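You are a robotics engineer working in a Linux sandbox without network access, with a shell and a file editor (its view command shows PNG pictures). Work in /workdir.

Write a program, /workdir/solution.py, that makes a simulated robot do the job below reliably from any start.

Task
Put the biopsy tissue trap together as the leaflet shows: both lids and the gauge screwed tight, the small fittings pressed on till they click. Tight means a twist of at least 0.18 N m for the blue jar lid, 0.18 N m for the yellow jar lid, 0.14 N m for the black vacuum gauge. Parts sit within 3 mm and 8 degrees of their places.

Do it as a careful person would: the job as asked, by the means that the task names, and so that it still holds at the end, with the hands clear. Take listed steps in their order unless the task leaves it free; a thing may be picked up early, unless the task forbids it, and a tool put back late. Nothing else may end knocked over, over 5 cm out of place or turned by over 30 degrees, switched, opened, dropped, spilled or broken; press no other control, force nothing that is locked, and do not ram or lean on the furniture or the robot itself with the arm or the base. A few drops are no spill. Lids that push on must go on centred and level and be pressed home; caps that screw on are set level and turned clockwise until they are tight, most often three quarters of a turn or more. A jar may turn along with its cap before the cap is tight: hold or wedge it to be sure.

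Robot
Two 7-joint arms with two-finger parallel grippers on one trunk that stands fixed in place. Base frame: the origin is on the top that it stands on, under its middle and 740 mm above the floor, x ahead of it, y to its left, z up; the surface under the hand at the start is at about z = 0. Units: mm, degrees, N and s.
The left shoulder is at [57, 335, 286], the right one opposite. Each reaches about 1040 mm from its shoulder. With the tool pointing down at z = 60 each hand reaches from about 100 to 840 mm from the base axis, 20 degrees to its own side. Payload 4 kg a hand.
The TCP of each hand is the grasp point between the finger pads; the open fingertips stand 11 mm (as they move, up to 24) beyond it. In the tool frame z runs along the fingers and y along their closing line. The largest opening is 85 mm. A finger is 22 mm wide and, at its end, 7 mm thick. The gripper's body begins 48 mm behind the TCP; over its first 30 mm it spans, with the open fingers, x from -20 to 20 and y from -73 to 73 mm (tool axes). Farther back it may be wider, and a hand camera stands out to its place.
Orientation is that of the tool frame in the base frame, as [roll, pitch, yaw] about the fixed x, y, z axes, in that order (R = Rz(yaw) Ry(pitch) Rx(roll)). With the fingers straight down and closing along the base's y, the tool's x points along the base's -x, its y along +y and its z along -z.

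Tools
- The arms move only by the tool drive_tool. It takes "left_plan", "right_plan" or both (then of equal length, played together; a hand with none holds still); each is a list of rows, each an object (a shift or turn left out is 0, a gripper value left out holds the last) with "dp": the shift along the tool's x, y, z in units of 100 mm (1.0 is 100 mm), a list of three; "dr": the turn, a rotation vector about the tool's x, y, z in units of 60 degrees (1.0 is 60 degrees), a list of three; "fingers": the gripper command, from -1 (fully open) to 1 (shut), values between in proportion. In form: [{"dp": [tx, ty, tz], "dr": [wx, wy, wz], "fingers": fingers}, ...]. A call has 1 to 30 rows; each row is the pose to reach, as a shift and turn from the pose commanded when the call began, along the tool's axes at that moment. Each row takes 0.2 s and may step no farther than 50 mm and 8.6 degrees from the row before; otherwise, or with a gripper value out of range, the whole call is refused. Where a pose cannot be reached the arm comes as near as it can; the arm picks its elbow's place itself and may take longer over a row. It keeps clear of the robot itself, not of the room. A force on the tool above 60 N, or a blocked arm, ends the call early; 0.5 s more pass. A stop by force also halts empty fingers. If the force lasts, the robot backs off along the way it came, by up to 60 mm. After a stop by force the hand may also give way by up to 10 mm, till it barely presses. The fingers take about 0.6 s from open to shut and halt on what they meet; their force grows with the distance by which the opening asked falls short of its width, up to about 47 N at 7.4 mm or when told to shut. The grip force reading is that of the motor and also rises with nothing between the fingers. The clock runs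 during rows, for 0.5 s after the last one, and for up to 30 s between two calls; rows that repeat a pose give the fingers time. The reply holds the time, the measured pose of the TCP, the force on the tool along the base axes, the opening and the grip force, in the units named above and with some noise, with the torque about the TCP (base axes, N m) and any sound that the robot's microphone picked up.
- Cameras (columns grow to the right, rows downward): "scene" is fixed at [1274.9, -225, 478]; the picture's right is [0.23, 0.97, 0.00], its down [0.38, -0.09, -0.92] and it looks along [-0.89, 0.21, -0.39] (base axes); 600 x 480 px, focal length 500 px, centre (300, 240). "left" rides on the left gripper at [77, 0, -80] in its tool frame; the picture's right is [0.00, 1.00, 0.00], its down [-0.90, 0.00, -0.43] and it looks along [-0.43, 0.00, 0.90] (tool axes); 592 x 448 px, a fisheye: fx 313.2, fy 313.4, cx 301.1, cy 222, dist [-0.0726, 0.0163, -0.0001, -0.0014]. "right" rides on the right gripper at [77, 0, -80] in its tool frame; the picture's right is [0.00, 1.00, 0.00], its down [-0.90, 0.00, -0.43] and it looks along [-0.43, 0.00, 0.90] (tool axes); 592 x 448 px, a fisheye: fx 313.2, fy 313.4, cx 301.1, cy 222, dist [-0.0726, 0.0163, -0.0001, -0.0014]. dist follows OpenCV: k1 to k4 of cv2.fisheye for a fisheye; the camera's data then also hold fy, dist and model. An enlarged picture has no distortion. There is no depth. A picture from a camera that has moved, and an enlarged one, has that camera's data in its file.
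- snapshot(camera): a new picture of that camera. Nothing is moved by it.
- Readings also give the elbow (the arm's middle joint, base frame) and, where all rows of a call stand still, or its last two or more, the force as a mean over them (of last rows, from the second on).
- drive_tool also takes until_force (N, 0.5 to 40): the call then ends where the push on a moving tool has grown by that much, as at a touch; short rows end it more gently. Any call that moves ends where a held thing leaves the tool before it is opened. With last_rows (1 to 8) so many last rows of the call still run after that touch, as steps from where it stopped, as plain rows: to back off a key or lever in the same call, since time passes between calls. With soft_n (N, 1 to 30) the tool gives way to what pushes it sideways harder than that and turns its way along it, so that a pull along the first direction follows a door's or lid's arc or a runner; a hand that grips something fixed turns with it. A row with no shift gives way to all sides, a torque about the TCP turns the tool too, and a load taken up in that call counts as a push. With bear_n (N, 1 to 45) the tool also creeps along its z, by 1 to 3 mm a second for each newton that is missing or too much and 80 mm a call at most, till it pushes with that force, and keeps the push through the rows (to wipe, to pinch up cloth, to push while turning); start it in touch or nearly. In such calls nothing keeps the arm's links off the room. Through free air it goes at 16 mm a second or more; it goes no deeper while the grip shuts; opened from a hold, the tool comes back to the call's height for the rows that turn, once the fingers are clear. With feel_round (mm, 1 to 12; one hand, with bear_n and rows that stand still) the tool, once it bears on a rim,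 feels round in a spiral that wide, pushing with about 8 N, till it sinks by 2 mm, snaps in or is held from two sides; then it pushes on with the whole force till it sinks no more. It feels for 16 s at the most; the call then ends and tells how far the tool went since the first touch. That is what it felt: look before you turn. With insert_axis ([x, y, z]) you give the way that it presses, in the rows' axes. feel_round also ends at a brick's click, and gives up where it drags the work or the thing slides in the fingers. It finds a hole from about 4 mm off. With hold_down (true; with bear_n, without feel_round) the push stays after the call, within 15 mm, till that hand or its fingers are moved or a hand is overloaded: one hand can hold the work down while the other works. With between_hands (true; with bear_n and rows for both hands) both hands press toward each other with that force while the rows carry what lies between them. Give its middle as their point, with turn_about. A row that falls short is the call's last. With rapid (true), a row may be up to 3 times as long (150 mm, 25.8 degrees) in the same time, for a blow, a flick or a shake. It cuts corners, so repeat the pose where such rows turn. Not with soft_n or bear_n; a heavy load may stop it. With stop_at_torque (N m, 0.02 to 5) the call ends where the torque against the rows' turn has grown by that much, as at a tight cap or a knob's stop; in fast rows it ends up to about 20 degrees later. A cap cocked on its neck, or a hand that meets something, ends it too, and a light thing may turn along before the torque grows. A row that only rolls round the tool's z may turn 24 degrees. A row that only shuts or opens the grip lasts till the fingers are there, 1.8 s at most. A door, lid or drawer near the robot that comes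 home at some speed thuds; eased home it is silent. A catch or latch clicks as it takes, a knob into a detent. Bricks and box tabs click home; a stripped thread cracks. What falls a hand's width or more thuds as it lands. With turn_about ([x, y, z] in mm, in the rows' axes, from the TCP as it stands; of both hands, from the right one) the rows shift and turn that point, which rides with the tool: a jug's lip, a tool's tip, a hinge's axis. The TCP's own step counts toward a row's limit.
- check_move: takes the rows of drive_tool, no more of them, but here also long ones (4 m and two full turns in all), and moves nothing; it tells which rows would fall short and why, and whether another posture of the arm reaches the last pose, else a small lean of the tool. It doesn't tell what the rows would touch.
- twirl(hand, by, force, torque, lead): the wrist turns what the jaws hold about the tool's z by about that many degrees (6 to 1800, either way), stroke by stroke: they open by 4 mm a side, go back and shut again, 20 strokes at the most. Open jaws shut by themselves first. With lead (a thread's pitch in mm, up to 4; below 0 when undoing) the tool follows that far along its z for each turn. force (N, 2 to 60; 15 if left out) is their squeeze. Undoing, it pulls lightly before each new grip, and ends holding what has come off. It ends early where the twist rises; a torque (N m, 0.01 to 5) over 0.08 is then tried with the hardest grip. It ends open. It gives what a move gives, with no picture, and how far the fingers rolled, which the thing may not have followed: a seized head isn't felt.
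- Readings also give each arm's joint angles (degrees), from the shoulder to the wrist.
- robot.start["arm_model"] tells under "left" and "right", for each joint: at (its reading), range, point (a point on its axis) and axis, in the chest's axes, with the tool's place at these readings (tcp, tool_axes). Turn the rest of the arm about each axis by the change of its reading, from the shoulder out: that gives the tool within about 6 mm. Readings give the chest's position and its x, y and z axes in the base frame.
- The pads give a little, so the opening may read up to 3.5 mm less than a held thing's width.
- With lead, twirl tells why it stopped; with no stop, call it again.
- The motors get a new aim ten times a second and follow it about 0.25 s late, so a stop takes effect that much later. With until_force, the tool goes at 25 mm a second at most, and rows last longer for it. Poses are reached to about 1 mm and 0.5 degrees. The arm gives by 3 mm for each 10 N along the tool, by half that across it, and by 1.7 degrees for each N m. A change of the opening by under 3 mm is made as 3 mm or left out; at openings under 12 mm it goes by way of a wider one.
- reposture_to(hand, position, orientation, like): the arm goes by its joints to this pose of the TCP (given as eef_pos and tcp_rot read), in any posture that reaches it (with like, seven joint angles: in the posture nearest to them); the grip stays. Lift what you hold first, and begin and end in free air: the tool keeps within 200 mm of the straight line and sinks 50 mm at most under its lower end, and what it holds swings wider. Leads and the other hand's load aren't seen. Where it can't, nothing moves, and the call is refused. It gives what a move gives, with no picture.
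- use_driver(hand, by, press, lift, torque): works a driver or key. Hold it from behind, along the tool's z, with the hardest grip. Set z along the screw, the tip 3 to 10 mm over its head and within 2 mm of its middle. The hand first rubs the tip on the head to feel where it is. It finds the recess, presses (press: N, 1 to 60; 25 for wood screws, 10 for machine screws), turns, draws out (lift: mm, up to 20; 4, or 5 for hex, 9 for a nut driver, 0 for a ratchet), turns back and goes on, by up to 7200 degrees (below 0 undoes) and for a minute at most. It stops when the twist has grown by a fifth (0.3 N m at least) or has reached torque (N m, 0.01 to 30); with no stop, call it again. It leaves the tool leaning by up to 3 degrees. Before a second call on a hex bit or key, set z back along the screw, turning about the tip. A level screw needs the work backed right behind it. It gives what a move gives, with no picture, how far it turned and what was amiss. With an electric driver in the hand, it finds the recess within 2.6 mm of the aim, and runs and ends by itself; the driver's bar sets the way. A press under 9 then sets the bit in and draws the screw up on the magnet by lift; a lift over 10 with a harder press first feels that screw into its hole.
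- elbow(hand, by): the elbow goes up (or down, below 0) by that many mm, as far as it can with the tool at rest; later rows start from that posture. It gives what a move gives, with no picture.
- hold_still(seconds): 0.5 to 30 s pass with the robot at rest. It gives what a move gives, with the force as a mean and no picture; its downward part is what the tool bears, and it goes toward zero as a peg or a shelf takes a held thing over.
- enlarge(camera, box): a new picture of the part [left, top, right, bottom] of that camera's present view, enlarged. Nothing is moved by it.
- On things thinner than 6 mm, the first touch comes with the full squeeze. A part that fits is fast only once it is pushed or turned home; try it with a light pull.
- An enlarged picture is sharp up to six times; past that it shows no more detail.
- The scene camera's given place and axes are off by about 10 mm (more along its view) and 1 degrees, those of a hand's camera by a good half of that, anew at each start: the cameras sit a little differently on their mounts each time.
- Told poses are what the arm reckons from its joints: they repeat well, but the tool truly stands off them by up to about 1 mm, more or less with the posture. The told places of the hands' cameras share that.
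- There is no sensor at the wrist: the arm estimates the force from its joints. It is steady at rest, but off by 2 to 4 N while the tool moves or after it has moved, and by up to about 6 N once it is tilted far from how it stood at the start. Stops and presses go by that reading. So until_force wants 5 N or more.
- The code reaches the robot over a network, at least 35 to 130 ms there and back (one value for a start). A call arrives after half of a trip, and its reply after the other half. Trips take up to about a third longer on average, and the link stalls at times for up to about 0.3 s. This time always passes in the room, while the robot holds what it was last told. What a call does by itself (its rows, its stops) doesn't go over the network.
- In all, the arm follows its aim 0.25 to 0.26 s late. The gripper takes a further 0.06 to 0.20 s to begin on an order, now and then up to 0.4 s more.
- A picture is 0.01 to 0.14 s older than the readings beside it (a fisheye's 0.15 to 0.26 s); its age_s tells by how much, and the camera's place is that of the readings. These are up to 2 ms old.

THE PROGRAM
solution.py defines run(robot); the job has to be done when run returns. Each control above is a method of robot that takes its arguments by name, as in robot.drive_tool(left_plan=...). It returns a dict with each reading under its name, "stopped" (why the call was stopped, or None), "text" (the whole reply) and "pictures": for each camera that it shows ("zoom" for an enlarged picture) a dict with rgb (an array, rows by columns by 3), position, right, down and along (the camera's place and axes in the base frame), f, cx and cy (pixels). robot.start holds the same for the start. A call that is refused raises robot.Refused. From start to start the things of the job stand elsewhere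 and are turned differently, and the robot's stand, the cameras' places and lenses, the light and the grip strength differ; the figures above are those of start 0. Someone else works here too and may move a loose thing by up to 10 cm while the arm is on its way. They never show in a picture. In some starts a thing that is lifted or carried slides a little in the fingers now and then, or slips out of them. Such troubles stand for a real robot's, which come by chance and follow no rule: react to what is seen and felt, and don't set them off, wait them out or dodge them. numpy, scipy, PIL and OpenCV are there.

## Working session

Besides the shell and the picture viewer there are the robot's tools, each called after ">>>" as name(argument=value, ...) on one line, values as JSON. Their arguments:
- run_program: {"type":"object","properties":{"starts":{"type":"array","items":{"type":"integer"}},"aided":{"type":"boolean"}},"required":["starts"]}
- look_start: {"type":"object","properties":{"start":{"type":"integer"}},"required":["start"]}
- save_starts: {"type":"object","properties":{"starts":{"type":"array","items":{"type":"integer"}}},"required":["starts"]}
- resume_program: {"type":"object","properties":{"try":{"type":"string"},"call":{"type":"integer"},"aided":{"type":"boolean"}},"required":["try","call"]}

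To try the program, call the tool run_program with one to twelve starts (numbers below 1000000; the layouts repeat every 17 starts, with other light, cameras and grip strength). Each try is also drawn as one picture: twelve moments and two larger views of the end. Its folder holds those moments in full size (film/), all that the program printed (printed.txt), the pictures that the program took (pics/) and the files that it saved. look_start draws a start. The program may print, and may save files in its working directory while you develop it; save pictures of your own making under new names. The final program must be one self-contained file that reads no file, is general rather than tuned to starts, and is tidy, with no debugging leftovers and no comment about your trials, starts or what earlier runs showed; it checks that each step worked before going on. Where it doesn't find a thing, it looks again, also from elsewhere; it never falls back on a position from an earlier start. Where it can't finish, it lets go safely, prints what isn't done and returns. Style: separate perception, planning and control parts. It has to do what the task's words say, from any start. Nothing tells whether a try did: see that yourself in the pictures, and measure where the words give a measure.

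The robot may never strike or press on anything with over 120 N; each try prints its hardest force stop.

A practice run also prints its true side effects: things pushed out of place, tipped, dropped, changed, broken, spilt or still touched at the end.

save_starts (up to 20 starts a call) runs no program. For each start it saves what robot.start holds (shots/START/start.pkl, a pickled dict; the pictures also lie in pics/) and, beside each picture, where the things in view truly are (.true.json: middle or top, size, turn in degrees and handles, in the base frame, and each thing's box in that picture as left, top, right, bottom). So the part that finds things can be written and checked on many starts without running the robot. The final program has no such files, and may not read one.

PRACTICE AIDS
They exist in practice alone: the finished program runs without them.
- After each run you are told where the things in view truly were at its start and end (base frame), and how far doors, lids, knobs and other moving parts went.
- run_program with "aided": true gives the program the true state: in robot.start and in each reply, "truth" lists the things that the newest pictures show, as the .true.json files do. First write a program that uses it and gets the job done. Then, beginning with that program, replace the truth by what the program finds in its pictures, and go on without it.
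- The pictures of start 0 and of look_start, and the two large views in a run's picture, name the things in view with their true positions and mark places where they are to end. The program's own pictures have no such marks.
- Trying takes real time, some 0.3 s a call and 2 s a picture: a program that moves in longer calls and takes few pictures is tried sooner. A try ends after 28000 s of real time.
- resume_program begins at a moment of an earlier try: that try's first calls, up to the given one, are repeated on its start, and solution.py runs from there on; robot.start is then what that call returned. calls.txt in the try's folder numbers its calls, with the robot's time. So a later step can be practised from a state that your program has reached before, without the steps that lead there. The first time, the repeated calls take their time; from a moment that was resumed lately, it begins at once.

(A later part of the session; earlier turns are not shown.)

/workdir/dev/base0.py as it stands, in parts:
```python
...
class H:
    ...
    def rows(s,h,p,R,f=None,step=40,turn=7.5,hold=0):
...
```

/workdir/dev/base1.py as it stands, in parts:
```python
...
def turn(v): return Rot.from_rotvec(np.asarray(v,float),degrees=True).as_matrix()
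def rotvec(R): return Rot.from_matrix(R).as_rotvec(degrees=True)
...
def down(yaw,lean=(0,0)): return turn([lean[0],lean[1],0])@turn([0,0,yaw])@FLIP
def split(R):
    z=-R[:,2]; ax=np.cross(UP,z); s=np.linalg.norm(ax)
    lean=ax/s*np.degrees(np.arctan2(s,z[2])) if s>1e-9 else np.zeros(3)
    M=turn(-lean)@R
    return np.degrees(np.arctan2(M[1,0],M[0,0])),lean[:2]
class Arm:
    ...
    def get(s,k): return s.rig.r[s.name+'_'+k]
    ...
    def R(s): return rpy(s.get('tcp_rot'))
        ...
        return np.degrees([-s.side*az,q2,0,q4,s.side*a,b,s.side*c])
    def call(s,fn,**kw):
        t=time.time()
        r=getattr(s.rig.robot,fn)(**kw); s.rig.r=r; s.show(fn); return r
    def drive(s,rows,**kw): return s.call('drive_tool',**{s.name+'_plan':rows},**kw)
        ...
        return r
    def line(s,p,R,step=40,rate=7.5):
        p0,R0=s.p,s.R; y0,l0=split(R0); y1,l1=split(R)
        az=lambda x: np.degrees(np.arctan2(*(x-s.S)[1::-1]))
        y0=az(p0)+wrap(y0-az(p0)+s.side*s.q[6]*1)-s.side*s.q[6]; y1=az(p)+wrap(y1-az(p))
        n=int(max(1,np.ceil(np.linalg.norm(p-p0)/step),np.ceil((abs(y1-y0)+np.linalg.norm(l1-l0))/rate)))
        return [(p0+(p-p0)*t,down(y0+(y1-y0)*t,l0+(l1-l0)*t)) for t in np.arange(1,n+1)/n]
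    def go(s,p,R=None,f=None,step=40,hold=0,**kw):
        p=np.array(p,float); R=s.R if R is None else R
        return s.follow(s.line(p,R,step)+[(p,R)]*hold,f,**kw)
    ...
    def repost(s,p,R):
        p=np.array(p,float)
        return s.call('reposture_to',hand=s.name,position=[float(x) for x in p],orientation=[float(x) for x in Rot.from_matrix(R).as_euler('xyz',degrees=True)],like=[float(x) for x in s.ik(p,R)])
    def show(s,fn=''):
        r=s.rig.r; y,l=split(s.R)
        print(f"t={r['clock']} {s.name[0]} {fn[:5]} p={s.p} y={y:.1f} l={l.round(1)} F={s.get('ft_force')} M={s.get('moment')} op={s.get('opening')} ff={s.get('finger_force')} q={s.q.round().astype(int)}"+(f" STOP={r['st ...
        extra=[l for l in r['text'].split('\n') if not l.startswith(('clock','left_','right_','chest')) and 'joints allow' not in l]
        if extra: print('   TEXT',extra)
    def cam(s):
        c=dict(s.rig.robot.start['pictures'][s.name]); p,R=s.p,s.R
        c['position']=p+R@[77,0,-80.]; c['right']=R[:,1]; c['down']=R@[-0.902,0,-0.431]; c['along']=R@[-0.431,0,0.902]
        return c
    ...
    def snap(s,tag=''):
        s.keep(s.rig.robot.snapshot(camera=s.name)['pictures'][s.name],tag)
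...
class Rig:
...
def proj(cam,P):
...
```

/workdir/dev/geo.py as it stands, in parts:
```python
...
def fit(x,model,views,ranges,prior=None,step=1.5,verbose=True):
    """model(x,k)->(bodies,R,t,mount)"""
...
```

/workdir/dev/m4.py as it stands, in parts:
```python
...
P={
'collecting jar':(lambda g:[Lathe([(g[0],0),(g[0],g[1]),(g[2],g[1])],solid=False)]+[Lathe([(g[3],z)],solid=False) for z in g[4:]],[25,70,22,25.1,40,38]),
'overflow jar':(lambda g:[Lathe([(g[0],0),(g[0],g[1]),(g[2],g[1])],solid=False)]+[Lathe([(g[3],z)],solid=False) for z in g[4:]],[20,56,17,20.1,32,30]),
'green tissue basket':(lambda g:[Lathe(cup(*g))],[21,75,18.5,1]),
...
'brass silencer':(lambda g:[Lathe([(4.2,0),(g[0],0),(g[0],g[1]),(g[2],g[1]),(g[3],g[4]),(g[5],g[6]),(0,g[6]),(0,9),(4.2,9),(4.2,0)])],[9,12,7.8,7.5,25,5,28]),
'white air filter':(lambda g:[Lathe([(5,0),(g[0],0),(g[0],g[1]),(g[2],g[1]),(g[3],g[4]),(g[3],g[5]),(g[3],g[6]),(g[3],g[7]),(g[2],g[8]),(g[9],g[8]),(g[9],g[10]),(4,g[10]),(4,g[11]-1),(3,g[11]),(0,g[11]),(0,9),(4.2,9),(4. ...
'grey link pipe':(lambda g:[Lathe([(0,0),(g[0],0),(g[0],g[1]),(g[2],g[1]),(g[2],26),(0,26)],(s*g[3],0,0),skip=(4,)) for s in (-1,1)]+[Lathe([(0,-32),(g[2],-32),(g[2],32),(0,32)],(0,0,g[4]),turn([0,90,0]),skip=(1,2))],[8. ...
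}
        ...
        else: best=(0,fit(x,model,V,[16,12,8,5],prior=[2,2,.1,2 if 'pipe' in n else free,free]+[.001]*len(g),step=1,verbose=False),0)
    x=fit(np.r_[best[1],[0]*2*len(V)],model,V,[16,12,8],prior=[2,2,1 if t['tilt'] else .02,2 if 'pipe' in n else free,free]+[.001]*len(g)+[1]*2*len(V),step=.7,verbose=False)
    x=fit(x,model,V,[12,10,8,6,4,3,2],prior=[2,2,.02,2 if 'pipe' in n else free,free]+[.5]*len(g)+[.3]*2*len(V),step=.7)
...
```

View /tmp/a.png

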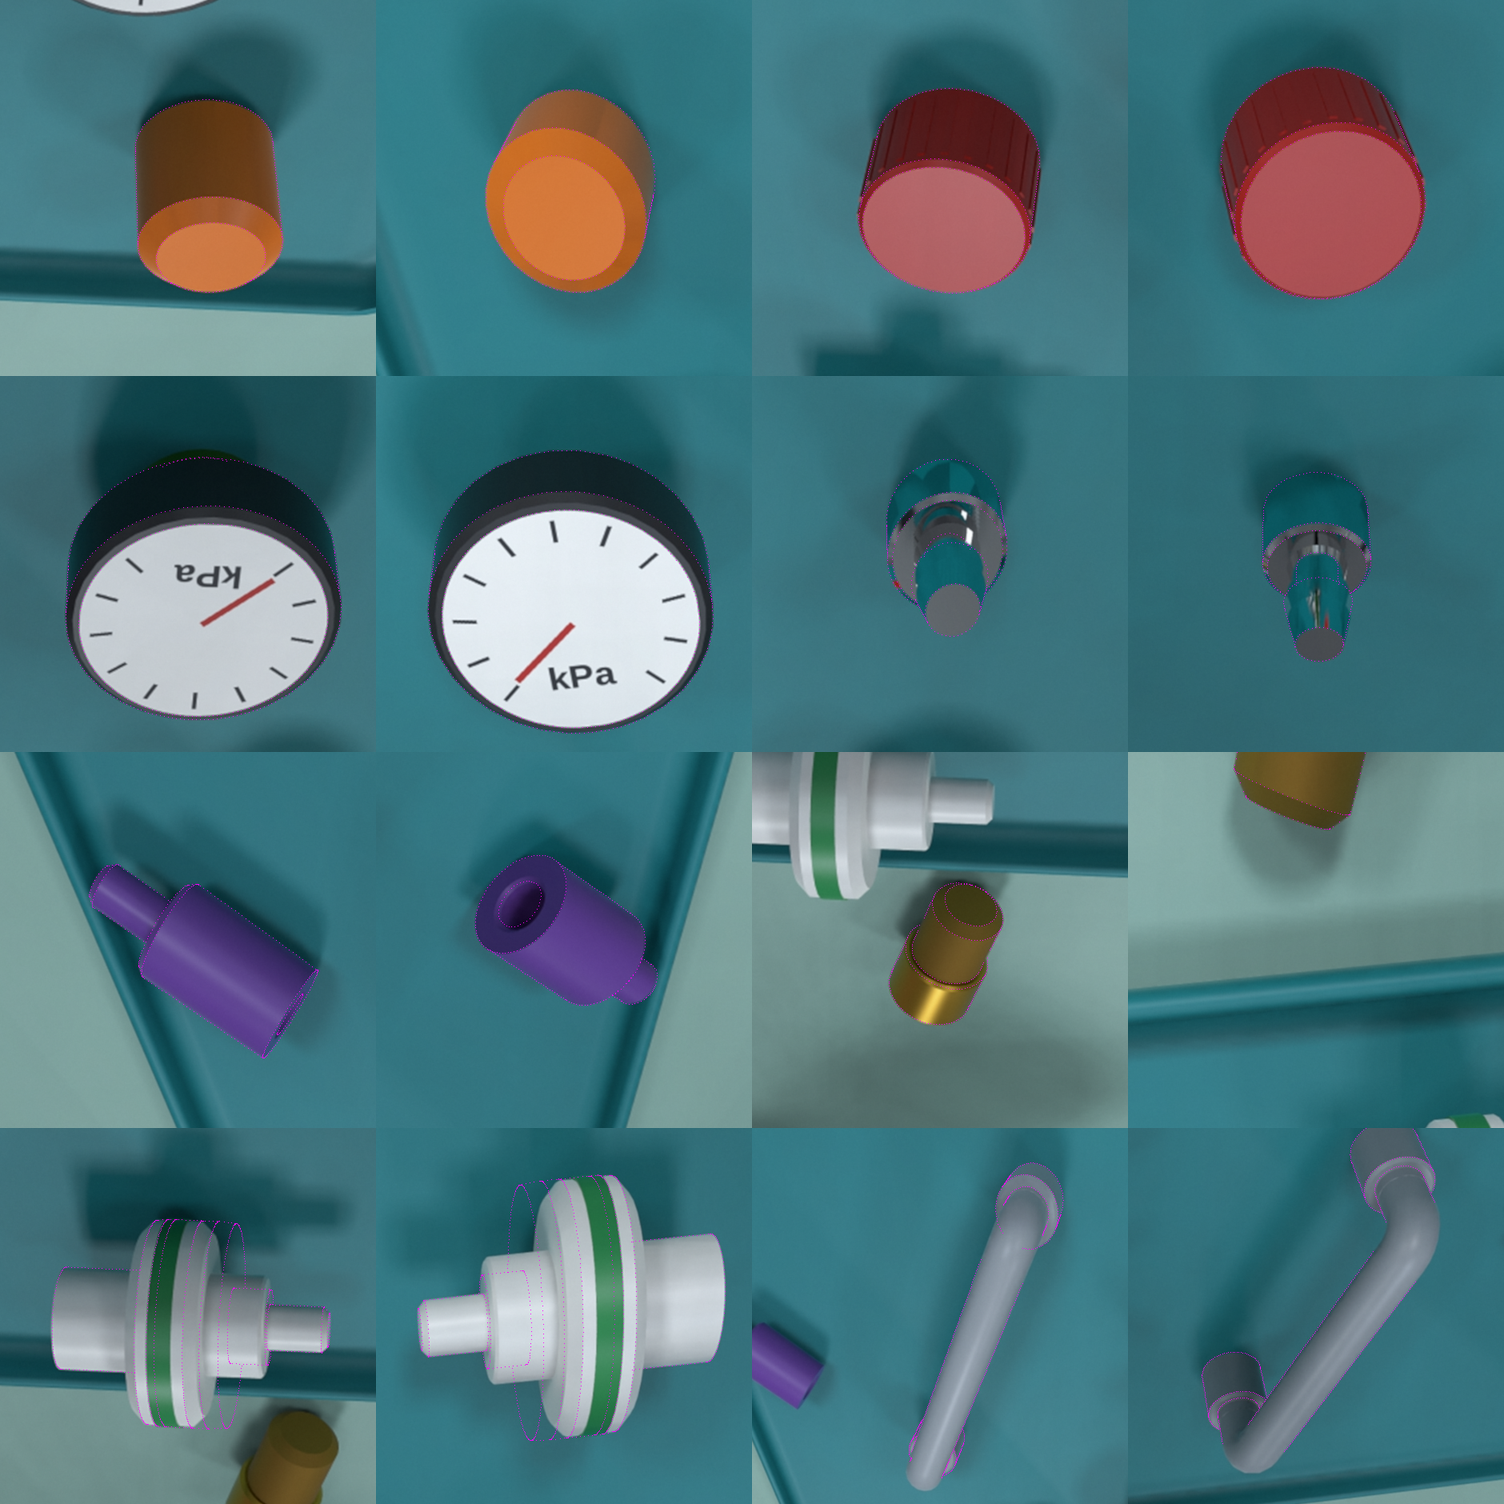

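```bash
cd /workdir/dev; sed -i 's/\[9,15,15,18,18,20.5,24.5,27,30,7,38,47\]/[9,14,15,18,16,18,22,24,26,8.5,36,47]/' m4.py; python3 m4.py filter; python3 - <<'EOF'
s=open('/workdir/dev/m4.py').read()
s=s[:s.index("    x=fit(np.r_[best[1]")]+"    x=fit(best[1],model,V,[6,4,3],prior=[2,2,.1,2,2]+[.001]*len(g),step=.7,verbose=False); print(n,t['centre'],x[:5])\n"
open('/tmp/m5.py','w').write(s)
EOF
PYTHONPATH=. python3 /tmp/m5.py collecting overflow basket cage blue yellow orange knob gauge barb valve silencer filter pipe
```

```text
median 0.2634468420567648 inl 0.74425864
white air filter 270 [171.0, 131.0, 22.0] [170.15 131.8   25.07 315.1   89.75] [ 8.99 13.93 15.95 17.97 15.95 17.88 21.92 23.94 25.97  9.03 35.9  46.89 -0.51 -2.7   1.72 -2.21 -1.95 -1.  ]Traceback (most recent call last):
  File "/tmp/m5.py", line 1, in <module>
    from geo import *; from mont import mont
    ^^^^^^^^^^^^^^^^^
  File "/workdir/dev/geo.py", line 1, in <module>
    import numpy as np, cv2, pickle
ModuleNotFoundError: No module named 'cv2'
```

```bash
cd /workdir/dev; cp /tmp/m5.py m5.py; sed -i 's/\[9,14,15,18,16,18,22,24,26,8.5,36,47\]/[9,14,16,18,16,18,22,24,26,9,36,47]/; s/\[25,70,22,25.1,40,38\]/[25,70,21.7,25.1,40.5,37.5]/; s/\[20,56,17,20.1,32,30\]/[20,56,16.7,20.1,40.5,37.5]/; s/\[8.5,14,5.5,42,35\]/[8.5,16,6,42,34]/' m5.py; python3 m5.py collecting overflow basket cage blue yellow orange knob gauge barb valve silencer filter pipe
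```

```text
collecting jar [578.0, -256.0, 39.0] [ 579.32 -256.89   39.38  133.53    0.57]
overflow jar [508.0, -185.0, 32.0] [ 508.36 -186.07   32.53  135.47   -0.1 ]
green tissue basket [641.0, -194.0, 42.0] [ 641.37 -194.07   42.43  134.99    0.29]
white float cage [610.0, -71.0, 35.0] [610.24 -71.06  35.1   41.86  -0.42]
blue jar lid [706.0, -129.0, 20.0] [ 706.56 -128.66   18.96  134.71   -0.39]
yellow jar lid [540.0, 121.0, 16.0] [ 540.52  120.45   16.15 -150.15    0.04]
orange float [231.0, 81.0, 18.0] [230.92  79.74  18.3  134.96   0.03]
red regulator knob [221.0, 170.0, 13.0] [221.14 169.37  12.94  41.96  -0.31]
black vacuum gauge [269.0, 141.0, 17.0] [269.5  141.06  17.   135.32   0.22]
silver hose barb [318.0, 191.0, 20.0] [319.21 190.97  20.33 135.04  -0.47]
purple check valve [220.0, 293.0, 13.0] [220.11 292.99  11.86  93.72  90.36]
brass silencer [135.0, 78.0, 9.0] [135.07  77.12   7.45  25.88  97.48]
white air filter [171.0, 131.0, 22.0] [170.75 130.7   21.66 315.17  89.74]
grey link pipe [275.0, 244.0, 24.0] [ 275.75  244.2    23.88 -163.74    0.57]
```

```bash
cd /workdir/dev; cat >> base1.py <<'EOF'
def tip(w): return 24-(56.9-np.sqrt(57.15**2-(w/2-5.5)**2))
def fc(w): return float(np.clip(1-w/42.5,-1,1))
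def still(A,n=2,f=None,**kw): return A.drive([{} if f is None else {'fingers':f}]*n,**kw)
def dz(A,d,n=1,**kw): return A.drive([{'dp':[0,0,d*(i+1)/n/100]} for i in range(n)],**kw)
SP=np.array([411.3,14.15,0]); SR=turn([0,0,124])
def S(x,y,z=0): return SP+SR@[x,y,z]
def pick(A,xy,top,depth,w,yaw,lift=150,f=1):
    p=np.r_[xy,top-depth+tip(w)]; R=down(yaw)
    A.go(np.r_[xy,max(A.p[2],lift)],R,f=fc(min(85,w+24)),hold=1)
    A.go(p+[0,0,30],R,hold=1); A.go(p,R,step=15,hold=1); still(A,2,f)
    A.go(np.r_[xy,lift],R,step=30)
def film(g,P,rad=70,tag=''):
    c=g.robot.start['pictures']['scene']; u=proj(c,P)[0]; k=rad*.55
    r=g.robot.enlarge(camera='scene',box=[u[0]-k*1.25,u[1]-k,u[0]+k*1.25,u[1]+k]); return r
def truth(g,*names):
    r=g.robot.snapshot(camera='scene')
    for t in r['truth']:
        if any(n in t['name'] for n in names): print('   TRUTH',{k:v for k,v in t.items() if k not in('size','box')})
EOF
cat > e4.py <<'EOF'
def run(robot):
    g=Rig(robot); L,A=g.L,g.Rt
    L.go(L.p+[0,0,70]); A.go(A.p+[0,0,90])
    L.repost([400,420,340],down(15)); A.repost([550,-200,300],down(25))
    print('servo test')
    for d in [(0,0,0),(1,0,0),(1,0,0),(-1,0,0),(0,0,0),(0,.4,0),(0,.4,0),(0,-.8,0),(20,0,0),(0,0,0),(0,0,0),(-20,0,0)]:
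        A.drive([{'dp':list(A.R.T@d/100)}])
    A.call('hold_still',seconds=1)
    for name,xy,top,depth,w,tg,zb in [('collecting',(579.3,-256.9),74,28,50,S(-42,30),6),('overflow',(508.4,-186.1),60,25,40,S(42,30),6),('basket',(641.4,-194.1),79,14,42,S(-42,30),9),('cage',(610.2,-71.1),65,14,32,S(42,30),9)]:
        print('=====',name)
        pick(A,xy,top,depth,w,45,lift=190)
        h=top-4-depth+tip(w)
        A.go(np.r_[tg[:2],190],down(34),hold=1)
        rim=22 if zb==6 else (76 if name=='basket' else 62)
        A.go(np.r_[tg[:2],rim+h+6],down(34),hold=2)
        A.snap()
        dz(A,rim+6-zb+4,12,until_force=8)
        still(A,3)
        if zb==6:
            still(A,8,bear_n=15); 
            A.drive([{'dr':[0,0,k*3/60]} for k in range(1,6)]); 
            dz(A,-8,4); dz(A,10,5,until_force=8)
        still(A,2,fc(w+15)); A.go(np.r_[tg[:2],190]); truth(g,name,'stand')
    film(g,S(0,30,50),90)
EOF
cat base1.py e4.py > ../solution.py
```

```text
(no output)
```

>>> run_program(starts=[0], aided=true)

```text
start 0: the program ran to its end; ended at 122 s after 78 calls; force stops 0; side effects: none; picture: runs/007_start0/film.png
truly, at the start (base frame, mm): trap stand middle [411.0, 15.0, 16.0], turned 124.0 degrees; collecting jar middle [578.0, -256.0, 39.0], turned 135.0 degrees; overflow jar middle [508.0, -185.0, 32.0], turned 135.0 degrees; green tissue basket middle [641.0, -194.0, 42.0], turned 135.0 degrees; white float cage middle [610.0, -71.0, 35.0], turned 42.0 degrees; orange float middle [231.0, 81.0, 18.0], turned 135.0 degrees; grey link pipe middle [275.0, 244.0, 24.0], turned -164.0 degrees; blue jar lid middle [706.0, -129.0, 20.0], turned 135.0 degrees; yellow jar lid middle [540.0, 121.0, 16.0], turned -150.0 degrees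; purple check valve middle [220.0, 293.0, 13.0], turned -176.0 degrees; white air filter middle [171.0, 131.0, 22.0], turned 45.0 degrees; silver hose barb middle [318.0, 191.0, 20.0], turned 135.0 degrees; black vacuum gauge middle [269.0, 141.0, 17.0], turned 135.0 degrees; red regulator knob middle [221.0, 170.0, 13.0], turned 42.0 degrees; brass silencer middle [135.0, 78.0, 9.0], turned 25.0 degrees; trap leaflet middle [257.0, -212.0, 133.0], turned 139.0 degrees
truly, at the end (base frame, mm): trap stand middle [411.0, 15.0, 16.0], turned 124.0 degrees; collecting jar middle [409.0, -38.0, 41.0], turned 116.0 degrees; overflow jar middle [362.0, 33.0, 34.0], turned 108.0 degrees; green tissue basket middle [410.0, -38.0, 48.0], turned 124.0 degrees; white float cage middle [362.0, 33.0, 41.0], turned 30.0 degrees; orange float middle [231.0, 81.0, 18.0], turned 135.0 degrees; grey link pipe middle [275.0, 244.0, 24.0], turned -164.0 degrees; blue jar lid middle [706.0, -129.0, 20.0], turned 135.0 degrees; yellow jar lid middle [540.0, 121.0, 16.0], turned -150.0 degrees; purple check valve middle [220.0, 293.0, 13.0], turned -176.0 degrees; white air filter middle [171.0, 131.0, 22.0], turned 45.0 degrees; silver hose barb middle [318.0, 191.0, 20.0], turned 135.0 degrees; black vacuum gauge middle [269.0, 141.0, 17.0], turned 135.0 degrees; red regulator knob middle [221.0, 170.0, 13.0], turned 42.0 degrees; brass silencer middle [135.0, 78.0, 9.0], turned 25.0 degrees; trap fittings tray middle [255.0, 198.0, 6.0], turned 135.0 degrees
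0.1 -0.2] F=[0.2, 1.6, -1.1] M=[-0.38, 0.36, 0.19] op=57.3 ff=0.1 q=[38 26 -3 95  2 59 -7]
   TRUTH {'name': 'trap stand', 'centre': [411.0, 15.0, 16.0], 'yaw': 124.0, 'tilt': 0, 'foot_top_z': [0.0, 31.0]}
   TRUTH {'name': 'green tissue basket', 'centre': [410.0, -38.0, 48.0], 'yaw': 124.0, 'tilt': 0, 'foot_top_z': [10.0, 85.0]}
===== cage
t=105.0 r drive p=[610.4 -71.  190. ] y=45.0 l=[-0.1  0.3] F=[-0.1, -0.2, -0.2] M=[-0.32, -0.07, 0.03] op=57.3 ff=0.0 q=[23 47 -4 58  3 76 18]
t=106.5 r drive p=[611.  -70.6 104.4] y=45.0 l=[-0.1  0.1] F=[1.0, 0.7, 0.2] M=[-0.22, 0.11, 0.04] op=57.3 ff=0.1 q=[23 51 -4 65  4 64 18]
t=107.9 r drive p=[609.5 -71.5  74.2] y=45.0 l=[-0.1  0.1] F=[1.0, 1.0, 0.5] M=[-0.31, 0.38, 0.16] op=57.3 ff=0.1 q=[23 53 -4 67  4 60 18]
t=109.3 r drive p=[610.3 -72.2  74.5] y=45.0 l=[ 0.2 -0.5] F=[0.1, 0.3, 1.5] M=[-0.32, 0.28, 0.16] op=32.4 ff=46.5 q=[23 53 -4 68  4 59 18]
t=110.7 r drive p=[609.8 -70.3 189.6] y=45.1 l=[-0.1  0.3] F=[1.1, 1.3, -1.0] M=[-0.46, 0.15, 0.26] op=32.4 ff=46.6 q=[23 47 -4 58  3 76 18]
t=113.2 r drive p=[364.1  33.1 189.5] y=33.7 l=[ 0.1 -0.1] F=[0.9, 1.0, -1.0] M=[-0.36, 0.24, 0.21] op=32.4 ff=46.7 q=[ 47  29  -4  91   2  60 -18]
t=114.6 r drive p=[362.   31.9 138.8] y=34.3 l=[-0.1  0. ] F=[1.6, 1.1, 0.7] M=[-0.36, 0.48, 0.15] op=32.4 ff=46.6 q=[ 47  32  -4  96   3  52 -18]
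t=117.9 r drive p=[362.1  32.1  85.7] y=34.3 l=[-0.1  0. ] F=[2.2, 0.4, 0.9] M=[-0.22, 0.52, 0.2] op=32.4 ff=46.7 q=[ 48  37  -3  99   2  44 -18] STOP=stopped in row 12 (right hand): the force on the tool changed by as much as was asked; the commanded pose now lies on the row's line, as far along as the tool got
   TEXT ["stopped in row 12 (right hand): the force on the tool changed by as much as was asked; the commanded pose now lies on the row's line, as far along as the tool got"]
t=119.2 r drive p=[362.3  32.2  85.7] y=34.3 l=[-0.1  0.1] F=[2.7, 1.0, 0.0] M=[-0.25, 0.52, 0.2] op=32.4 ff=46.7 q=[ 48  37  -3  99   2  44 -18]
t=120.4 r drive p=[362.2  32.2  85.6] y=34.3 l=[-0.1  0.1] F=[2.7, 0.7, -0.4] M=[-0.24, 0.52, 0.21] op=47.1 ff=0.0 q=[ 48  37  -3  99   2  44 -18]
t=121.8 r drive p=[362.5  32.1 190.3] y=34.3 l=[0. 0.] F=[0.2, 1.8, 0.4] M=[-0.46, 0.05, 0.26] op=47.1 ff=0.0 q=[ 48  28  -3  92   2  60 -17]
   TRUTH {'name': 'trap stand', 'centre': [411.0, 15.0, 16.0], 'yaw': 124.0, 'tilt': 0, 'foot_top_z': [0.0, 31.0]}
   TRUTH {'name': 'white float cage', 'centre': [362.0, 33.0, 41.0], 'yaw': 30.0, 'tilt': 0, 'foot_top_z': [10.0, 71.0]}
```

```bash
cd /workdir; cat > dev/pr.sh <<'EOF'
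#!/bin/bash
D=$(ls -d /workdir/runs/* | tail -1); sed 's/ q=\[[^]]*\]//; s/, /,/g; s/ drive//; s/  */ /g' $D/printed.txt | cut -c1-${1:-230}
EOF
chmod +x dev/pr.sh; dev/pr.sh | sed -n '5,200p' | sed 's/ l=\[[^]]*\]//'
```

```text
servo test
t=19.2 r p=[ 549.9 -200.5 300.1] y=25.1 F=[-1.9,3.7,0.3] M=[-0.87,-0.33,0.22] op=85.1 ff=0.0
t=20.0 r p=[ 551.1 -199.6 300. ] y=25.1 F=[-1.3,3.0,0.9] M=[-0.62,-0.24,0.37] op=85.1 ff=0.1
t=20.9 r p=[ 552.1 -200.1 299.8] y=25.1 F=[-1.3,2.4,0.0] M=[-0.64,-0.17,0.3] op=85.1 ff=0.1
t=21.7 r p=[ 551. -199.9 299.8] y=25.1 F=[-0.1,0.9,-0.4] M=[-0.42,-0.07,0.25] op=85.1 ff=0.1
t=22.5 r p=[ 551. -199.9 299.8] y=25.1 F=[-0.1,1.1,-0.5] M=[-0.45,-0.06,0.25] op=85.1 ff=0.0
t=23.3 r p=[ 551. -199.9 299.8] y=25.1 F=[0.0,1.0,-0.6] M=[-0.44,-0.04,0.25] op=85.1 ff=0.0
t=24.1 r p=[ 551. -199.9 299.8] y=25.1 F=[0.0,1.1,-0.4] M=[-0.45,-0.05,0.24] op=85.1 ff=0.0
t=25.0 r p=[ 551. -199.9 299.8] y=25.1 F=[-0.1,0.9,-0.4] M=[-0.44,-0.06,0.25] op=85.1 ff=0.1
t=25.8 r p=[ 570.9 -200.4 299.7] y=25.1 F=[0.7,1.8,-0.2] M=[-0.68,0.31,0.26] op=85.1 ff=0.0
t=26.6 r p=[ 570.8 -200.5 299.8] y=25.1 F=[0.7,1.7,-0.3] M=[-0.66,0.33,0.22] op=85.1 ff=0.1
t=27.5 r p=[ 570.8 -200.5 299.8] y=25.1 F=[0.7,1.6,-0.2] M=[-0.65,0.34,0.22] op=85.1 ff=0.1
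t=28.3 r p=[ 551.3 -200.3 300.4] y=25.1 F=[1.2,2.1,-0.5] M=[-0.34,0.2,0.06] op=85.1 ff=0.0
t=29.9 r hold_ p=[ 550.7 -199.9 299.9] y=25.1 F=[0.3,2.5,-0.4] M=[-0.46,0.01,-0.13] op=85.1 ff=0.2
===== collecting
t=31.4 r p=[ 579.5 -257. 299.6] y=45.0 F=[-0.4,2.5,0.0] M=[-0.67,-0.09,0.31] op=74.3 ff=0.0
t=33.4 r p=[ 578.9 -257.3 97. ] y=45.0 F=[0.2,2.2,-0.5] M=[-0.47,0.11,0.1] op=74.1 ff=0.1
t=35.0 r p=[ 579.2 -257.2 67.4] y=45.0 F=[0.5,2.8,0.9] M=[-0.72,0.2,0.2] op=74.1 ff=0.0
t=37.0 r p=[ 579.3 -257. 67.9] y=45.0 F=[1.0,1.4,3.6] M=[-0.52,0.23,0.09] op=49.9 ff=46.3
t=38.6 r p=[ 579. -256.7 190.1] y=45.0 F=[0.6,1.3,-1.3] M=[-0.14,0.25,0.21] op=49.9 ff=46.5
t=40.8 r p=[410.6 -36.4 188.7] y=34.1 F=[1.8,1.6,-0.8] M=[-0.27,0.42,0.09] op=49.7 ff=45.4
t=42.4 r p=[410.4 -38.1 90.8] y=34.1 F=[0.1,0.6,-2.1] M=[-0.32,0.1,0.32] op=49.7 ff=44.8
t=45.8 r p=[410. -37.7 69.5] y=34.1 F=[0.4,0.6,1.3] M=[-0.17,0.18,0.05] op=49.7 ff=44.8 STOP=stopped in row 12 (right hand): the force on the tool changed by as much as was asked; the commanded pose now lies on the ro
 TEXT ["stopped in row 12 (right hand): the force on the tool changed by as much as was asked; the commanded pose now lies on the row's line,as far along as the tool got"]
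t=47.0 r p=[410. -37.7 69.5] y=34.1 F=[0.5,0.8,0.8] M=[-0.21,0.16,0.06] op=49.7 ff=45.0
t=49.4 r p=[410. -37.2 69.4] y=34.1 F=[-5.2,0.5,11.2] M=[-0.31,-0.19,0.31] op=49.7 ff=45.6
t=51.1 r p=[409.7 -36.7 69.4] y=19.2 F=[-4.6,-1.0,14.2] M=[-0.3,0.05,0.39] op=49.7 ff=45.0
t=52.5 r p=[410.1 -37.7 70. ] y=18.9 F=[-0.6,1.8,-0.7] M=[-0.22,0.01,0.13] op=49.7 ff=45.1
t=53.9 r p=[409.9 -37.6 69.5] y=18.8 F=[-0.1,1.5,1.5] M=[-0.54,0.0,0.25] op=49.7 ff=45.0 STOP=stopped in row 4 (right hand): the force on the tool changed by as much as was asked; the commanded pose now lies on the r
 TEXT ["stopped in row 4 (right hand): the force on the tool changed by as much as was asked; the commanded pose now lies on the row's line,as far along as the tool got"]
t=55.3 r p=[409.9 -37.6 69.5] y=18.8 F=[0.0,1.8,1.0] M=[-0.56,-0.04,0.27] op=65.1 ff=0.0
t=56.9 r p=[410.3 -37.6 190.3] y=18.8 F=[-0.3,0.5,-1.5] M=[-0.2,-0.1,0.21] op=65.1 ff=0.1
 TRUTH {'name': 'trap stand','centre': [411.0,15.0,16.0],'yaw': 124.0,'tilt': 0,'foot_top_z': [0.0,31.0]}
 TRUTH {'name': 'collecting jar','centre': [410.0,-37.0,41.0],'yaw': 116.0,'tilt': 0,'foot_top_z': [6.0,76.0]}
===== overflow
t=58.8 r p=[ 508.8 -187. 189.9] y=45.2 F=[0.4,1.8,-0.1] M=[-0.41,0.04,0.22] op=65.1 ff=0.2
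t=60.2 r p=[ 508.4 -184.5 87.1] y=44.7 F=[1.6,0.9,0.9] M=[-0.3,0.2,0.16] op=65.1 ff=0.1
t=61.5 r p=[ 508.4 -186.9 57.1] y=45.2 F=[0.7,0.9,1.5] M=[-0.15,0.29,0.07] op=65.1 ff=0.0
t=62.9 r p=[ 508.4 -186.9 57.2] y=45.2 F=[1.0,0.7,1.5] M=[-0.14,0.32,0.1] op=40.0 ff=46.7
t=64.7 r p=[ 508.7 -185.7 190.7] y=45.2 F=[0.9,1.6,-1.8] M=[-0.38,0.28,0.22] op=40.0 ff=46.7
t=66.9 r p=[363.3 32.6 189.4] y=33.7 F=[1.2,0.9,0.3] M=[-0.34,0.34,0.3] op=40.0 ff=46.8
t=68.5 r p=[363.7 32.3 81.8] y=33.7 F=[0.9,1.2,-0.2] M=[-0.42,0.09,0.22] op=40.0 ff=46.6
t=72.0 r p=[363.3 32.1 59.4] y=33.7 F=[0.2,1.4,2.2] M=[-0.42,0.04,0.22] op=40.0 ff=46.6 STOP=stopped in row 12 (right hand): the force on the tool changed by as much as was asked; the commanded pose now lies on the ro
 TEXT ["stopped in row 12 (right hand): the force on the tool changed by as much as was asked; the commanded pose now lies on the row's line,as far along as the tool got"]
t=73.2 r p=[363.3 32.2 59.4] y=33.7 F=[0.4,1.4,1.7] M=[-0.44,0.02,0.21] op=40.0 ff=46.8
t=75.4 r p=[363.2 32.4 59.3] y=33.8 F=[-3.6,-2.1,14.3] M=[-0.49,-0.03,0.23] op=40.0 ff=47.3
t=77.0 r p=[362.3 33.3 59.4] y=19.3 F=[-4.3,-1.6,13.7] M=[-0.19,0.14,0.21] op=40.0 ff=46.5
t=78.5 r p=[362.7 32.5 60.8] y=18.9 F=[-1.7,1.8,-0.8] M=[-0.25,0.15,0.2] op=40.0 ff=46.7
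t=79.9 r p=[362.7 32.5 59.3] y=18.9 F=[-2.4,1.4,0.5] M=[-0.25,0.13,0.28] op=40.0 ff=46.4 STOP=stopped in row 4 (right hand): the force on the tool changed by as much as was asked; the commanded pose now lies on the ro
 TEXT ["stopped in row 4 (right hand): the force on the tool changed by as much as was asked; the commanded pose now lies on the row's line,as far along as the tool got"]
t=81.4 r p=[364.2 32.1 59.4] y=18.9 F=[0.7,0.6,-0.4] M=[-0.1,0.17,0.23] op=55.7 ff=0.1
t=82.9 r p=[362.1 32. 190.2] y=18.9 F=[0.4,0.9,-1.3] M=[-0.03,0.28,0.12] op=55.7 ff=0.2
 TRUTH {'name': 'trap stand','centre': [411.0,15.0,16.0],'yaw': 124.0,'tilt': 0,'foot_top_z': [0.0,31.0]}
 TRUTH {'name': 'overflow jar','centre': [363.0,33.0,34.0],'yaw': 108.0,'tilt': 0,'foot_top_z': [6.0,62.0]}
===== basket
t=85.7 r p=[ 642. -194.8 189.8] y=45.3 F=[-0.3,1.8,0.1] M=[-0.41,0.14,0.26] op=66.7 ff=0.1
t=87.1 r p=[ 641.1 -193.5 117. ] y=44.8 F=[0.3,1.0,0.7] M=[-0.31,0.09,0.23] op=66.7 ff=0.0
t=88.3 r p=[ 641.3 -194.1 86.7] y=44.8 F=[0.8,1.2,1.6] M=[-0.37,0.21,0.36] op=66.7 ff=0.1
t=90.2 r p=[ 641.5 -193.3 87.7] y=45.0 F=[1.7,1.2,1.2] M=[-0.29,0.29,0.39] op=42.3 ff=47.0
t=91.6 r p=[ 641.4 -194.2 189.7] y=45.0 F=[1.1,1.2,-0.8] M=[-0.2,0.42,0.17] op=42.3 ff=46.4
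t=93.8 r p=[409.9 -37.5 188.7] y=34.0 F=[1.2,0.3,-1.4] M=[-0.18,0.28,0.38] op=42.3 ff=46.1
t=95.1 r p=[409.8 -37.5 165.2] y=34.0 F=[1.3,1.0,0.7] M=[-0.09,0.23,0.17] op=42.3 ff=46.7
t=99.0 r p=[410. -37.8 98.3] y=34.0 F=[0.8,0.3,1.8] M=[-0.14,0.35,0.19] op=42.3 ff=46.5 STOP=stopped in row 12 (right hand): the force on the tool changed by as much as was asked; the commanded pose now lies on the ro
 TEXT ["stopped in row 12 (right hand): the force on the tool changed by as much as was asked; the commanded pose now lies on the row's line,as far along as the tool got"]
t=100.2 r p=[410.1 -37.6 98.3] y=34.0 F=[0.5,0.6,1.5] M=[-0.08,0.27,0.14] op=42.3 ff=46.4
t=101.5 r p=[410.1 -37.6 98.2] y=34.0 F=[0.8,0.6,1.1] M=[-0.12,0.28,0.13] op=57.3 ff=0.1
t=102.8 r p=[409.8 -37.6 190.3] y=34.0 F=[0.2,1.6,-1.1] M=[-0.38,0.36,0.19] op=57.3 ff=0.1
 TRUTH {'name': 'trap stand','centre': [411.0,15.0,16.0],'yaw': 124.0,'tilt': 0,'foot_top_z': [0.0,31.0]}
 TRUTH {'name': 'green tissue basket','centre': [410.0,-38.0,48.0],'yaw': 124.0,'tilt': 0,'foot_top_z': [10.0,85.0]}
===== cage
t=105.0 r p=[610.4 -71. 190. ] y=45.0 F=[-0.1,-0.2,-0.2] M=[-0.32,-0.07,0.03] op=57.3 ff=0.0
t=106.5 r p=[611. -70.6 104.4] y=45.0 F=[1.0,0.7,0.2] M=[-0.22,0.11,0.04] op=57.3 ff=0.1
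t=107.9 r p=[609.5 -71.5 74.2] y=45.0 F=[1.0,1.0,0.5] M=[-0.31,0.38,0.16] op=57.3 ff=0.1
t=109.3 r p=[610.3 -72.2 74.5] y=45.0 F=[0.1,0.3,1.5] M=[-0.32,0.28,0.16] op=32.4 ff=46.5
t=110.7 r p=[609.8 -70.3 189.6] y=45.1 F=[1.1,1.3,-1.0] M=[-0.46,0.15,0.26] op=32.4 ff=46.6
t=113.2 r p=[364.1 33.1 189.5] y=33.7 F=[0.9,1.0,-1.0] M=[-0.36,0.24,0.21] op=32.4 ff=46.7
t=114.6 r p=[362. 31.9 138.8] y=34.3 F=[1.6,1.1,0.7] M=[-0.36,0.48,0.15] op=32.4 ff=46.6
t=117.9 r p=[362.1 32.1 85.7] y=34.3 F=[2.2,0.4,0.9] M=[-0.22,0.52,0.2] op=32.4 ff=46.7 STOP=stopped in row 12 (right hand): the force on the tool changed by as much as was asked; the commanded pose now lies on the ro
 TEXT ["stopped in row 12 (right hand): the force on the tool changed by as much as was asked; the commanded pose now lies on the row's line,as far along as the tool got"]
t=119.2 r p=[362.3 32.2 85.7] y=34.3 F=[2.7,1.0,0.0] M=[-0.25,0.52,0.2] op=32.4 ff=46.7
t=120.4 r p=[362.2 32.2 85.6] y=34.3 F=[2.7,0.7,-0.4] M=[-0.24,0.52,0.21] op=47.1 ff=0.0
t=121.8 r p=[362.5 32.1 190.3] y=34.3 F=[0.2,1.8,0.4] M=[-0.46,0.05,0.26] op=47.1 ff=0.0
 TRUTH {'name': 'trap stand','centre': [411.0,15.0,16.0],'yaw': 124.0,'tilt': 0,'foot_top_z': [0.0,31.0]}
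 TRUTH {'name': 'white float cage','centre': [362.0,33.0,41.0],'yaw': 30.0,'tilt': 0,'foot_top_z': [10.0,71.0]}
```

```bash
cd /workdir/dev; python3 - <<'EOF'
s=open('base1.py').read()
a=s.index("    def call(s,fn"); b=s.index("    def line(s")
s=s[:a]+'''    cmd=None
    def call(s,fn,v=True,**kw):
        r=getattr(s.rig.robot,fn)(**kw); s.rig.r=r; s.cmd=None; s.show(fn,v); return r
    def drive(s,rows,v=True,**kw): return s.call('drive_tool',v,**{s.name+'_plan':rows},**kw)
    def follow(s,poses,f=None,v=False,**kw):
        for k in range(0,len(poses),30):
            p0,R0=s.cmd or (s.p,s.R); rows=[]
            for p,R in poses[k:k+30]:
                row={'dp':[float(x) for x in R0.T@(p-p0)/100],'dr':[float(x) for x in rotvec(R0.T@R)/60]}
                if f is not None: row['fingers']=f
                rows.append(row)
            r=s.drive(rows,v,**kw)
            if r['stopped']: break
            s.cmd=(p+.35*(s.p-p),turn(.35*rotvec(s.R@R.T))@R) if np.linalg.norm(s.p-p)<2.5 else None
            s.err=s.p-p
        return r
'''+s[b:]
a=s.index("    def show(s"); b=s.index("    def cam(s")
s=s[:a]+'''    def show(s,fn='',v=True):
        r=s.rig.r; y,l=split(s.R)
        extra=[l.split('; the commanded')[0].replace('the force on the tool changed by as much as was asked','touch') for l in r['text'].split('\\n') if not l.startswith(('clock','left_','right_','chest')) and 'joints allow' not in l]
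        if v or extra: print(f"{r['clock']} {s.name[0]} {fn[:5]} p={s.p} y={y:.1f} F={s.get('ft_force')} Mz={s.get('moment')[2]} op={s.get('opening')} ff={s.get('finger_force')}",*extra)
'''+s[b:]
s=s.replace("print('   TRUTH',{k:v for k,v in t.items() if k not in('size','box')})","print('   TRUTH',*[v for k,v in t.items() if k not in('size','box')])")
open('base1.py','w').write(s)
EOF
cat > e5.py <<'EOF'
def run(robot):
    g=Rig(robot); L,A=g.L,g.Rt
    A.go([560,-200,220],down(20))
    print('== float')
    L.go([300,250,250],down(-45))
    pick(L,(230.9,79.9),32,11,24,-45,lift=160)
    tg=S(42,30); h=17+tip(24)
    L.go(np.r_[tg[:2],160],down(-56),hold=1); L.go(np.r_[tg[:2],71+h+6],hold=2,v=True)
    dz(L,26,8,until_force=8); still(L,2,fc(40)); L.go(np.r_[tg[:2],200]); truth(g,'orange','cage'); L.go([350,330,250],down(0))
    print('== blue lid')
    pick(A,(706.6,-128.7),26,15,56,45,lift=160)
    tg=S(-42,30); h=7+tip(56)
    A.go(np.r_[tg[:2],160],down(110),hold=1); A.go(np.r_[tg[:2],85+h+6],hold=2,v=True); film(g,tg+[0,0,60],70)
    dz(A,32,10,until_force=8); truth(g,'blue','collecting'); film(g,tg+[0,0,60],70)
    for k in range(4):
        A.call('twirl',hand='right',by=180,force=30,torque=0.25,lead=3); truth(g,'blue','collecting')
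    film(g,tg+[0,0,60],70)
EOF
cat base1.py e5.py > ../solution.py; tail -3 ../runs/007_start0/calls.txt
```

```text
76 121.8 s drive_tool
77 121.9 s snapshot
78 122.1 s enlarge
```

>>> resume_program(try="runs/007_start0", call=76, aided=true)

```text
start 0: the program crashed; ended at 160 s after 21 calls; force stops 0; side effects: tt lid a is still touched; picture: runs/008_start0/film.png
truly, at the start (base frame, mm): trap stand middle [411.0, 15.0, 16.0], turned 124.0 degrees; collecting jar middle [578.0, -256.0, 39.0], turned 135.0 degrees; overflow jar middle [508.0, -185.0, 32.0], turned 135.0 degrees; green tissue basket middle [641.0, -194.0, 42.0], turned 135.0 degrees; white float cage middle [610.0, -71.0, 35.0], turned 42.0 degrees; orange float middle [231.0, 81.0, 18.0], turned 135.0 degrees; grey link pipe middle [275.0, 244.0, 24.0], turned -164.0 degrees; blue jar lid middle [706.0, -129.0, 20.0], turned 135.0 degrees; yellow jar lid middle [540.0, 121.0, 16.0], turned -150.0 degrees; purple check valve middle [220.0, 293.0, 13.0], turned -176.0 degrees; white air filter middle [171.0, 131.0, 22.0], turned 45.0 degrees; silver hose barb middle [318.0, 191.0, 20.0], turned 135.0 degrees; black vacuum gauge middle [269.0, 141.0, 17.0], turned 135.0 degrees; red regulator knob middle [221.0, 170.0, 13.0], turned 42.0 degrees; brass silencer middle [135.0, 78.0, 9.0], turned 25.0 degrees; trap leaflet middle [257.0, -212.0, 133.0], turned 139.0 degrees
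truly, at the end (base frame, mm): trap stand middle [411.0, 15.0, 16.0], turned 124.0 degrees; collecting jar middle [409.0, -38.0, 41.0], turned 116.0 degrees; overflow jar middle [362.0, 33.0, 34.0], turned 108.0 degrees; green tissue basket middle [410.0, -38.0, 48.0], turned 124.0 degrees; white float cage middle [362.0, 33.0, 41.0], turned 30.0 degrees; orange float middle [363.0, 32.0, 28.0], turned 124.0 degrees; grey link pipe middle [275.0, 244.0, 24.0], turned -164.0 degrees; blue jar lid middle [410.0, -38.0, 106.0], turned -152.0 degrees; yellow jar lid middle [540.0, 121.0, 16.0], turned -150.0 degrees; purple check valve middle [220.0, 293.0, 13.0], turned -176.0 degrees; white air filter middle [171.0, 131.0, 22.0], turned 45.0 degrees; silver hose barb middle [318.0, 191.0, 20.0], turned 135.0 degrees; black vacuum gauge middle [269.0, 141.0, 17.0], turned 135.0 degrees; red regulator knob middle [221.0, 170.0, 13.0], turned 42.0 degrees; brass silencer middle [135.0, 78.0, 9.0], turned 25.0 degrees; trap leaflet middle [257.0, -212.0, 133.0], turned 139.0 degrees
== float
134.0 l drive p=[231.3  80.1  44.7] y=-45.1 F=[-1.1, -0.9, -1.9] Mz=0.07 op=23.9 ff=46.5
138.5 l drive p=[362.7  32.8 117.5] y=-55.9 F=[0.6, -0.5, -0.6] Mz=0.02 op=23.9 ff=46.4
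141.1 l drive p=[363.3  31.9  95.1] y=-55.9 F=[-0.4, 0.6, 0.8] Mz=0.03 op=23.9 ff=46.4 stopped in row 8 (left hand): touch
142.3 l drive p=[363.2  31.9  95.1] y=-55.9 F=[-0.3, 0.4, 0.1] Mz=0.0 op=40.5 ff=0.0
   TRUTH white float cage [362.0, 33.0, 41.0] 30.0 0 [10.0, 71.0]
   TRUTH orange float [363.0, 32.0, 28.0] 124.0 0 [14.0, 42.0]
== blue lid
153.9 r drive p=[ 706.3 -129.    31.1] y=44.9 F=[0.3, 0.6, 3.1] Mz=0.45 op=56.4 ff=46.7
159.8 r drive p=[410.  -38.1 117.9] y=110.1 F=[1.0, 0.5, 0.2] Mz=0.27 op=55.9 ff=44.3
Traceback (most recent call last):
  File "solution.py", line 132, in run
    A.go(np.r_[tg[:2],160],down(110),hold=1); A.go(np.r_[tg[:2],85+h+6],hold=2,v=True); film(g,tg+[0,0,60],70)
                                                                                        ~~~~^^^^^^^^^^^^^^^^^^
  File "solution.py", line 114, in film
    c=g.robot.start['pictures']['scene']; u=proj(c,P)[0]; k=rad*.55
      ~~~~~~~~~~~~~~~~~~~~~~~~~^^^^^^^^^
KeyError: 'scene'
```

```bash
cd /workdir/dev; python3 - <<'EOF'
s=open('base1.py').read()
s=s.replace("c=g.robot.start['pictures']['scene']; u=proj","c=SCENE; u=proj")
s=s.replace("c=dict(s.rig.robot.start['pictures'][s.name]); p,R","c=dict(FISH); p,R")
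s+='''SCENE={"position": [1274.9, -225.0, 478.0], "right": [0.2316, 0.9728, 0.0], "down": [0.3824, -0.091, -0.9195], "along": [-0.8945, 0.2129, -0.3931], "f": 500.0, "cx": 300.0, "cy": 240.0}
FISH={"f": 313.2, "cx": 301.1, "cy": 222.0, "fy": 313.4, "dist": [-0.0726, 0.0163, -0.0001, -0.0014], "model": "fisheye"}
'''
open('base1.py','w').write(s)
EOF
cat > e5.py <<'EOF'
def run(robot):
    g=Rig(robot); L,A=g.L,g.Rt
    tg=S(-42,30); film(g,tg+[0,0,60],70)
    dz(A,32,10,until_force=8); truth(g,'blue','collecting'); film(g,tg+[0,0,60],70)
    for k in range(4):
        A.call('twirl',hand='right',by=180,force=30,torque=0.25,lead=3); truth(g,'blue','collecting')
    film(g,tg+[0,0,60],70)
EOF
cat base1.py e5.py > ../solution.py; tail -2 ../runs/008_start0/calls.txt
```

```text
96 158.4 s drive_tool
97 159.8 s drive_tool
```

>>> resume_program(try="runs/008_start0", call=97, aided=true)

```text
start 0: the program ran to its end; ended at 230 s after 13 calls; force stops 0; side effects: none; picture: runs/009_start0/film.png
truly, at the start (base frame, mm): trap stand middle [411.0, 15.0, 16.0], turned 124.0 degrees; collecting jar middle [578.0, -256.0, 39.0], turned 135.0 degrees; overflow jar middle [508.0, -185.0, 32.0], turned 135.0 degrees; green tissue basket middle [641.0, -194.0, 42.0], turned 135.0 degrees; white float cage middle [610.0, -71.0, 35.0], turned 42.0 degrees; orange float middle [231.0, 81.0, 18.0], turned 135.0 degrees; grey link pipe middle [275.0, 244.0, 24.0], turned -164.0 degrees; blue jar lid middle [706.0, -129.0, 20.0], turned 135.0 degrees; yellow jar lid middle [540.0, 121.0, 16.0], turned -150.0 degrees; purple check valve middle [220.0, 293.0, 13.0], turned -176.0 degrees; white air filter middle [171.0, 131.0, 22.0], turned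 45.0 degrees; silver hose barb middle [318.0, 191.0, 20.0], turned 135.0 degrees; black vacuum gauge middle [269.0, 141.0, 17.0], turned 135.0 degrees; red regulator knob middle [221.0, 170.0, 13.0], turned 42.0 degrees; brass silencer middle [135.0, 78.0, 9.0], turned 25.0 degrees; trap leaflet middle [257.0, -212.0, 133.0], turned 139.0 degrees
truly, at the end (base frame, mm): trap stand middle [411.0, 15.0, 16.0], turned 124.0 degrees; collecting jar middle [410.0, -36.0, 41.0], turned 125.0 degrees; overflow jar middle [362.0, 33.0, 34.0], turned 108.0 degrees; green tissue basket middle [410.0, -37.0, 48.0], turned 133.0 degrees; white float cage middle [362.0, 33.0, 41.0], turned 30.0 degrees; orange float middle [363.0, 32.0, 28.0], turned 124.0 degrees; grey link pipe middle [275.0, 244.0, 24.0], turned -164.0 degrees; blue jar lid middle [410.0, -36.0, 89.0], turned -160.0 degrees; yellow jar lid middle [540.0, 121.0, 16.0], turned -150.0 degrees; purple check valve middle [220.0, 293.0, 13.0], turned -176.0 degrees; white air filter middle [171.0, 131.0, 22.0], turned 45.0 degrees; silver hose barb middle [318.0, 191.0, 20.0], turned 135.0 degrees; black vacuum gauge middle [269.0, 141.0, 17.0], turned 135.0 degrees; red regulator knob middle [221.0, 170.0, 13.0], turned 42.0 degrees; brass silencer middle [135.0, 78.0, 9.0], turned 25.0 degrees; trap leaflet middle [257.0, -212.0, 133.0], turned 139.0 degrees
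162.1 r drive p=[409.7 -37.8 101.1] y=110.1 F=[0.6, 0.1, 1.5] Mz=0.15 op=56.4 ff=46.9 stopped in row 8 (right hand): touch
   TRUTH collecting jar [409.0, -38.0, 41.0] 116.0 0 [6.0, 76.0]
   TRUTH blue jar lid [409.0, -37.0, 90.0] -160.0 0 [74.0, 105.0]
171.4 r twirl p=[409.9 -37.8 101.1] y=-70.0 F=[0.5, 0.9, -0.2] Mz=0.23 op=69.9 ff=0.0 fingers rolled: 180.0 strokes: 2
   TRUTH collecting jar [409.0, -38.0, 41.0] -62.0 0 [6.0, 76.0]
   TRUTH blue jar lid [409.0, -38.0, 90.0] 20.0 0 [74.0, 105.0]
190.8 r twirl p=[411.  -37.2 100.6] y=-69.6 F=[1.4, 0.9, 1.1] Mz=0.34 op=69.9 ff=0.0 fingers rolled: 180.0 strokes: 3
   TRUTH collecting jar [410.0, -37.0, 41.0] 119.0 0 [6.0, 76.0]
   TRUTH blue jar lid [410.0, -37.0, 89.0] -160.0 0 [74.0, 105.0]
209.9 r twirl p=[410.5 -37.5 100.3] y=-70.0 F=[1.0, 1.1, 2.1] Mz=0.4 op=69.9 ff=0.0 fingers rolled: 180.0 strokes: 3
   TRUTH collecting jar [410.0, -37.0, 41.0] -62.0 0 [6.0, 76.0]
   TRUTH blue jar lid [410.0, -37.0, 89.0] 20.0 0 [74.0, 105.0]
229.3 r twirl p=[411.9 -36.9 102. ] y=-69.9 F=[0.5, 1.5, 0.2] Mz=0.27 op=69.9 ff=0.1 fingers rolled: 180.0 strokes: 3
   TRUTH collecting jar [410.0, -36.0, 41.0] 125.0 0 [6.0, 76.0]
   TRUTH blue jar lid [410.0, -36.0, 89.0] -160.0 0 [74.0, 105.0]
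```

```bash
cd /workdir/dev; cat > e5.py <<'EOF'
def run(robot):
    g=Rig(robot); L,A=g.L,g.Rt
    tg=S(-42,30)
    dz(A,32,10,until_force=8)
    still(A,6,bear_n=35,hold_down=False)
    for k in range(7):
        A.drive([{'dr':[0,0,(i+1)*5/60]} for i in range(6)],bear_n=35); truth(g,'blue','collecting')
    film(g,tg+[0,0,60],70)
EOF
cat base1.py e5.py > ../solution.py
```

```text
(no output)
```

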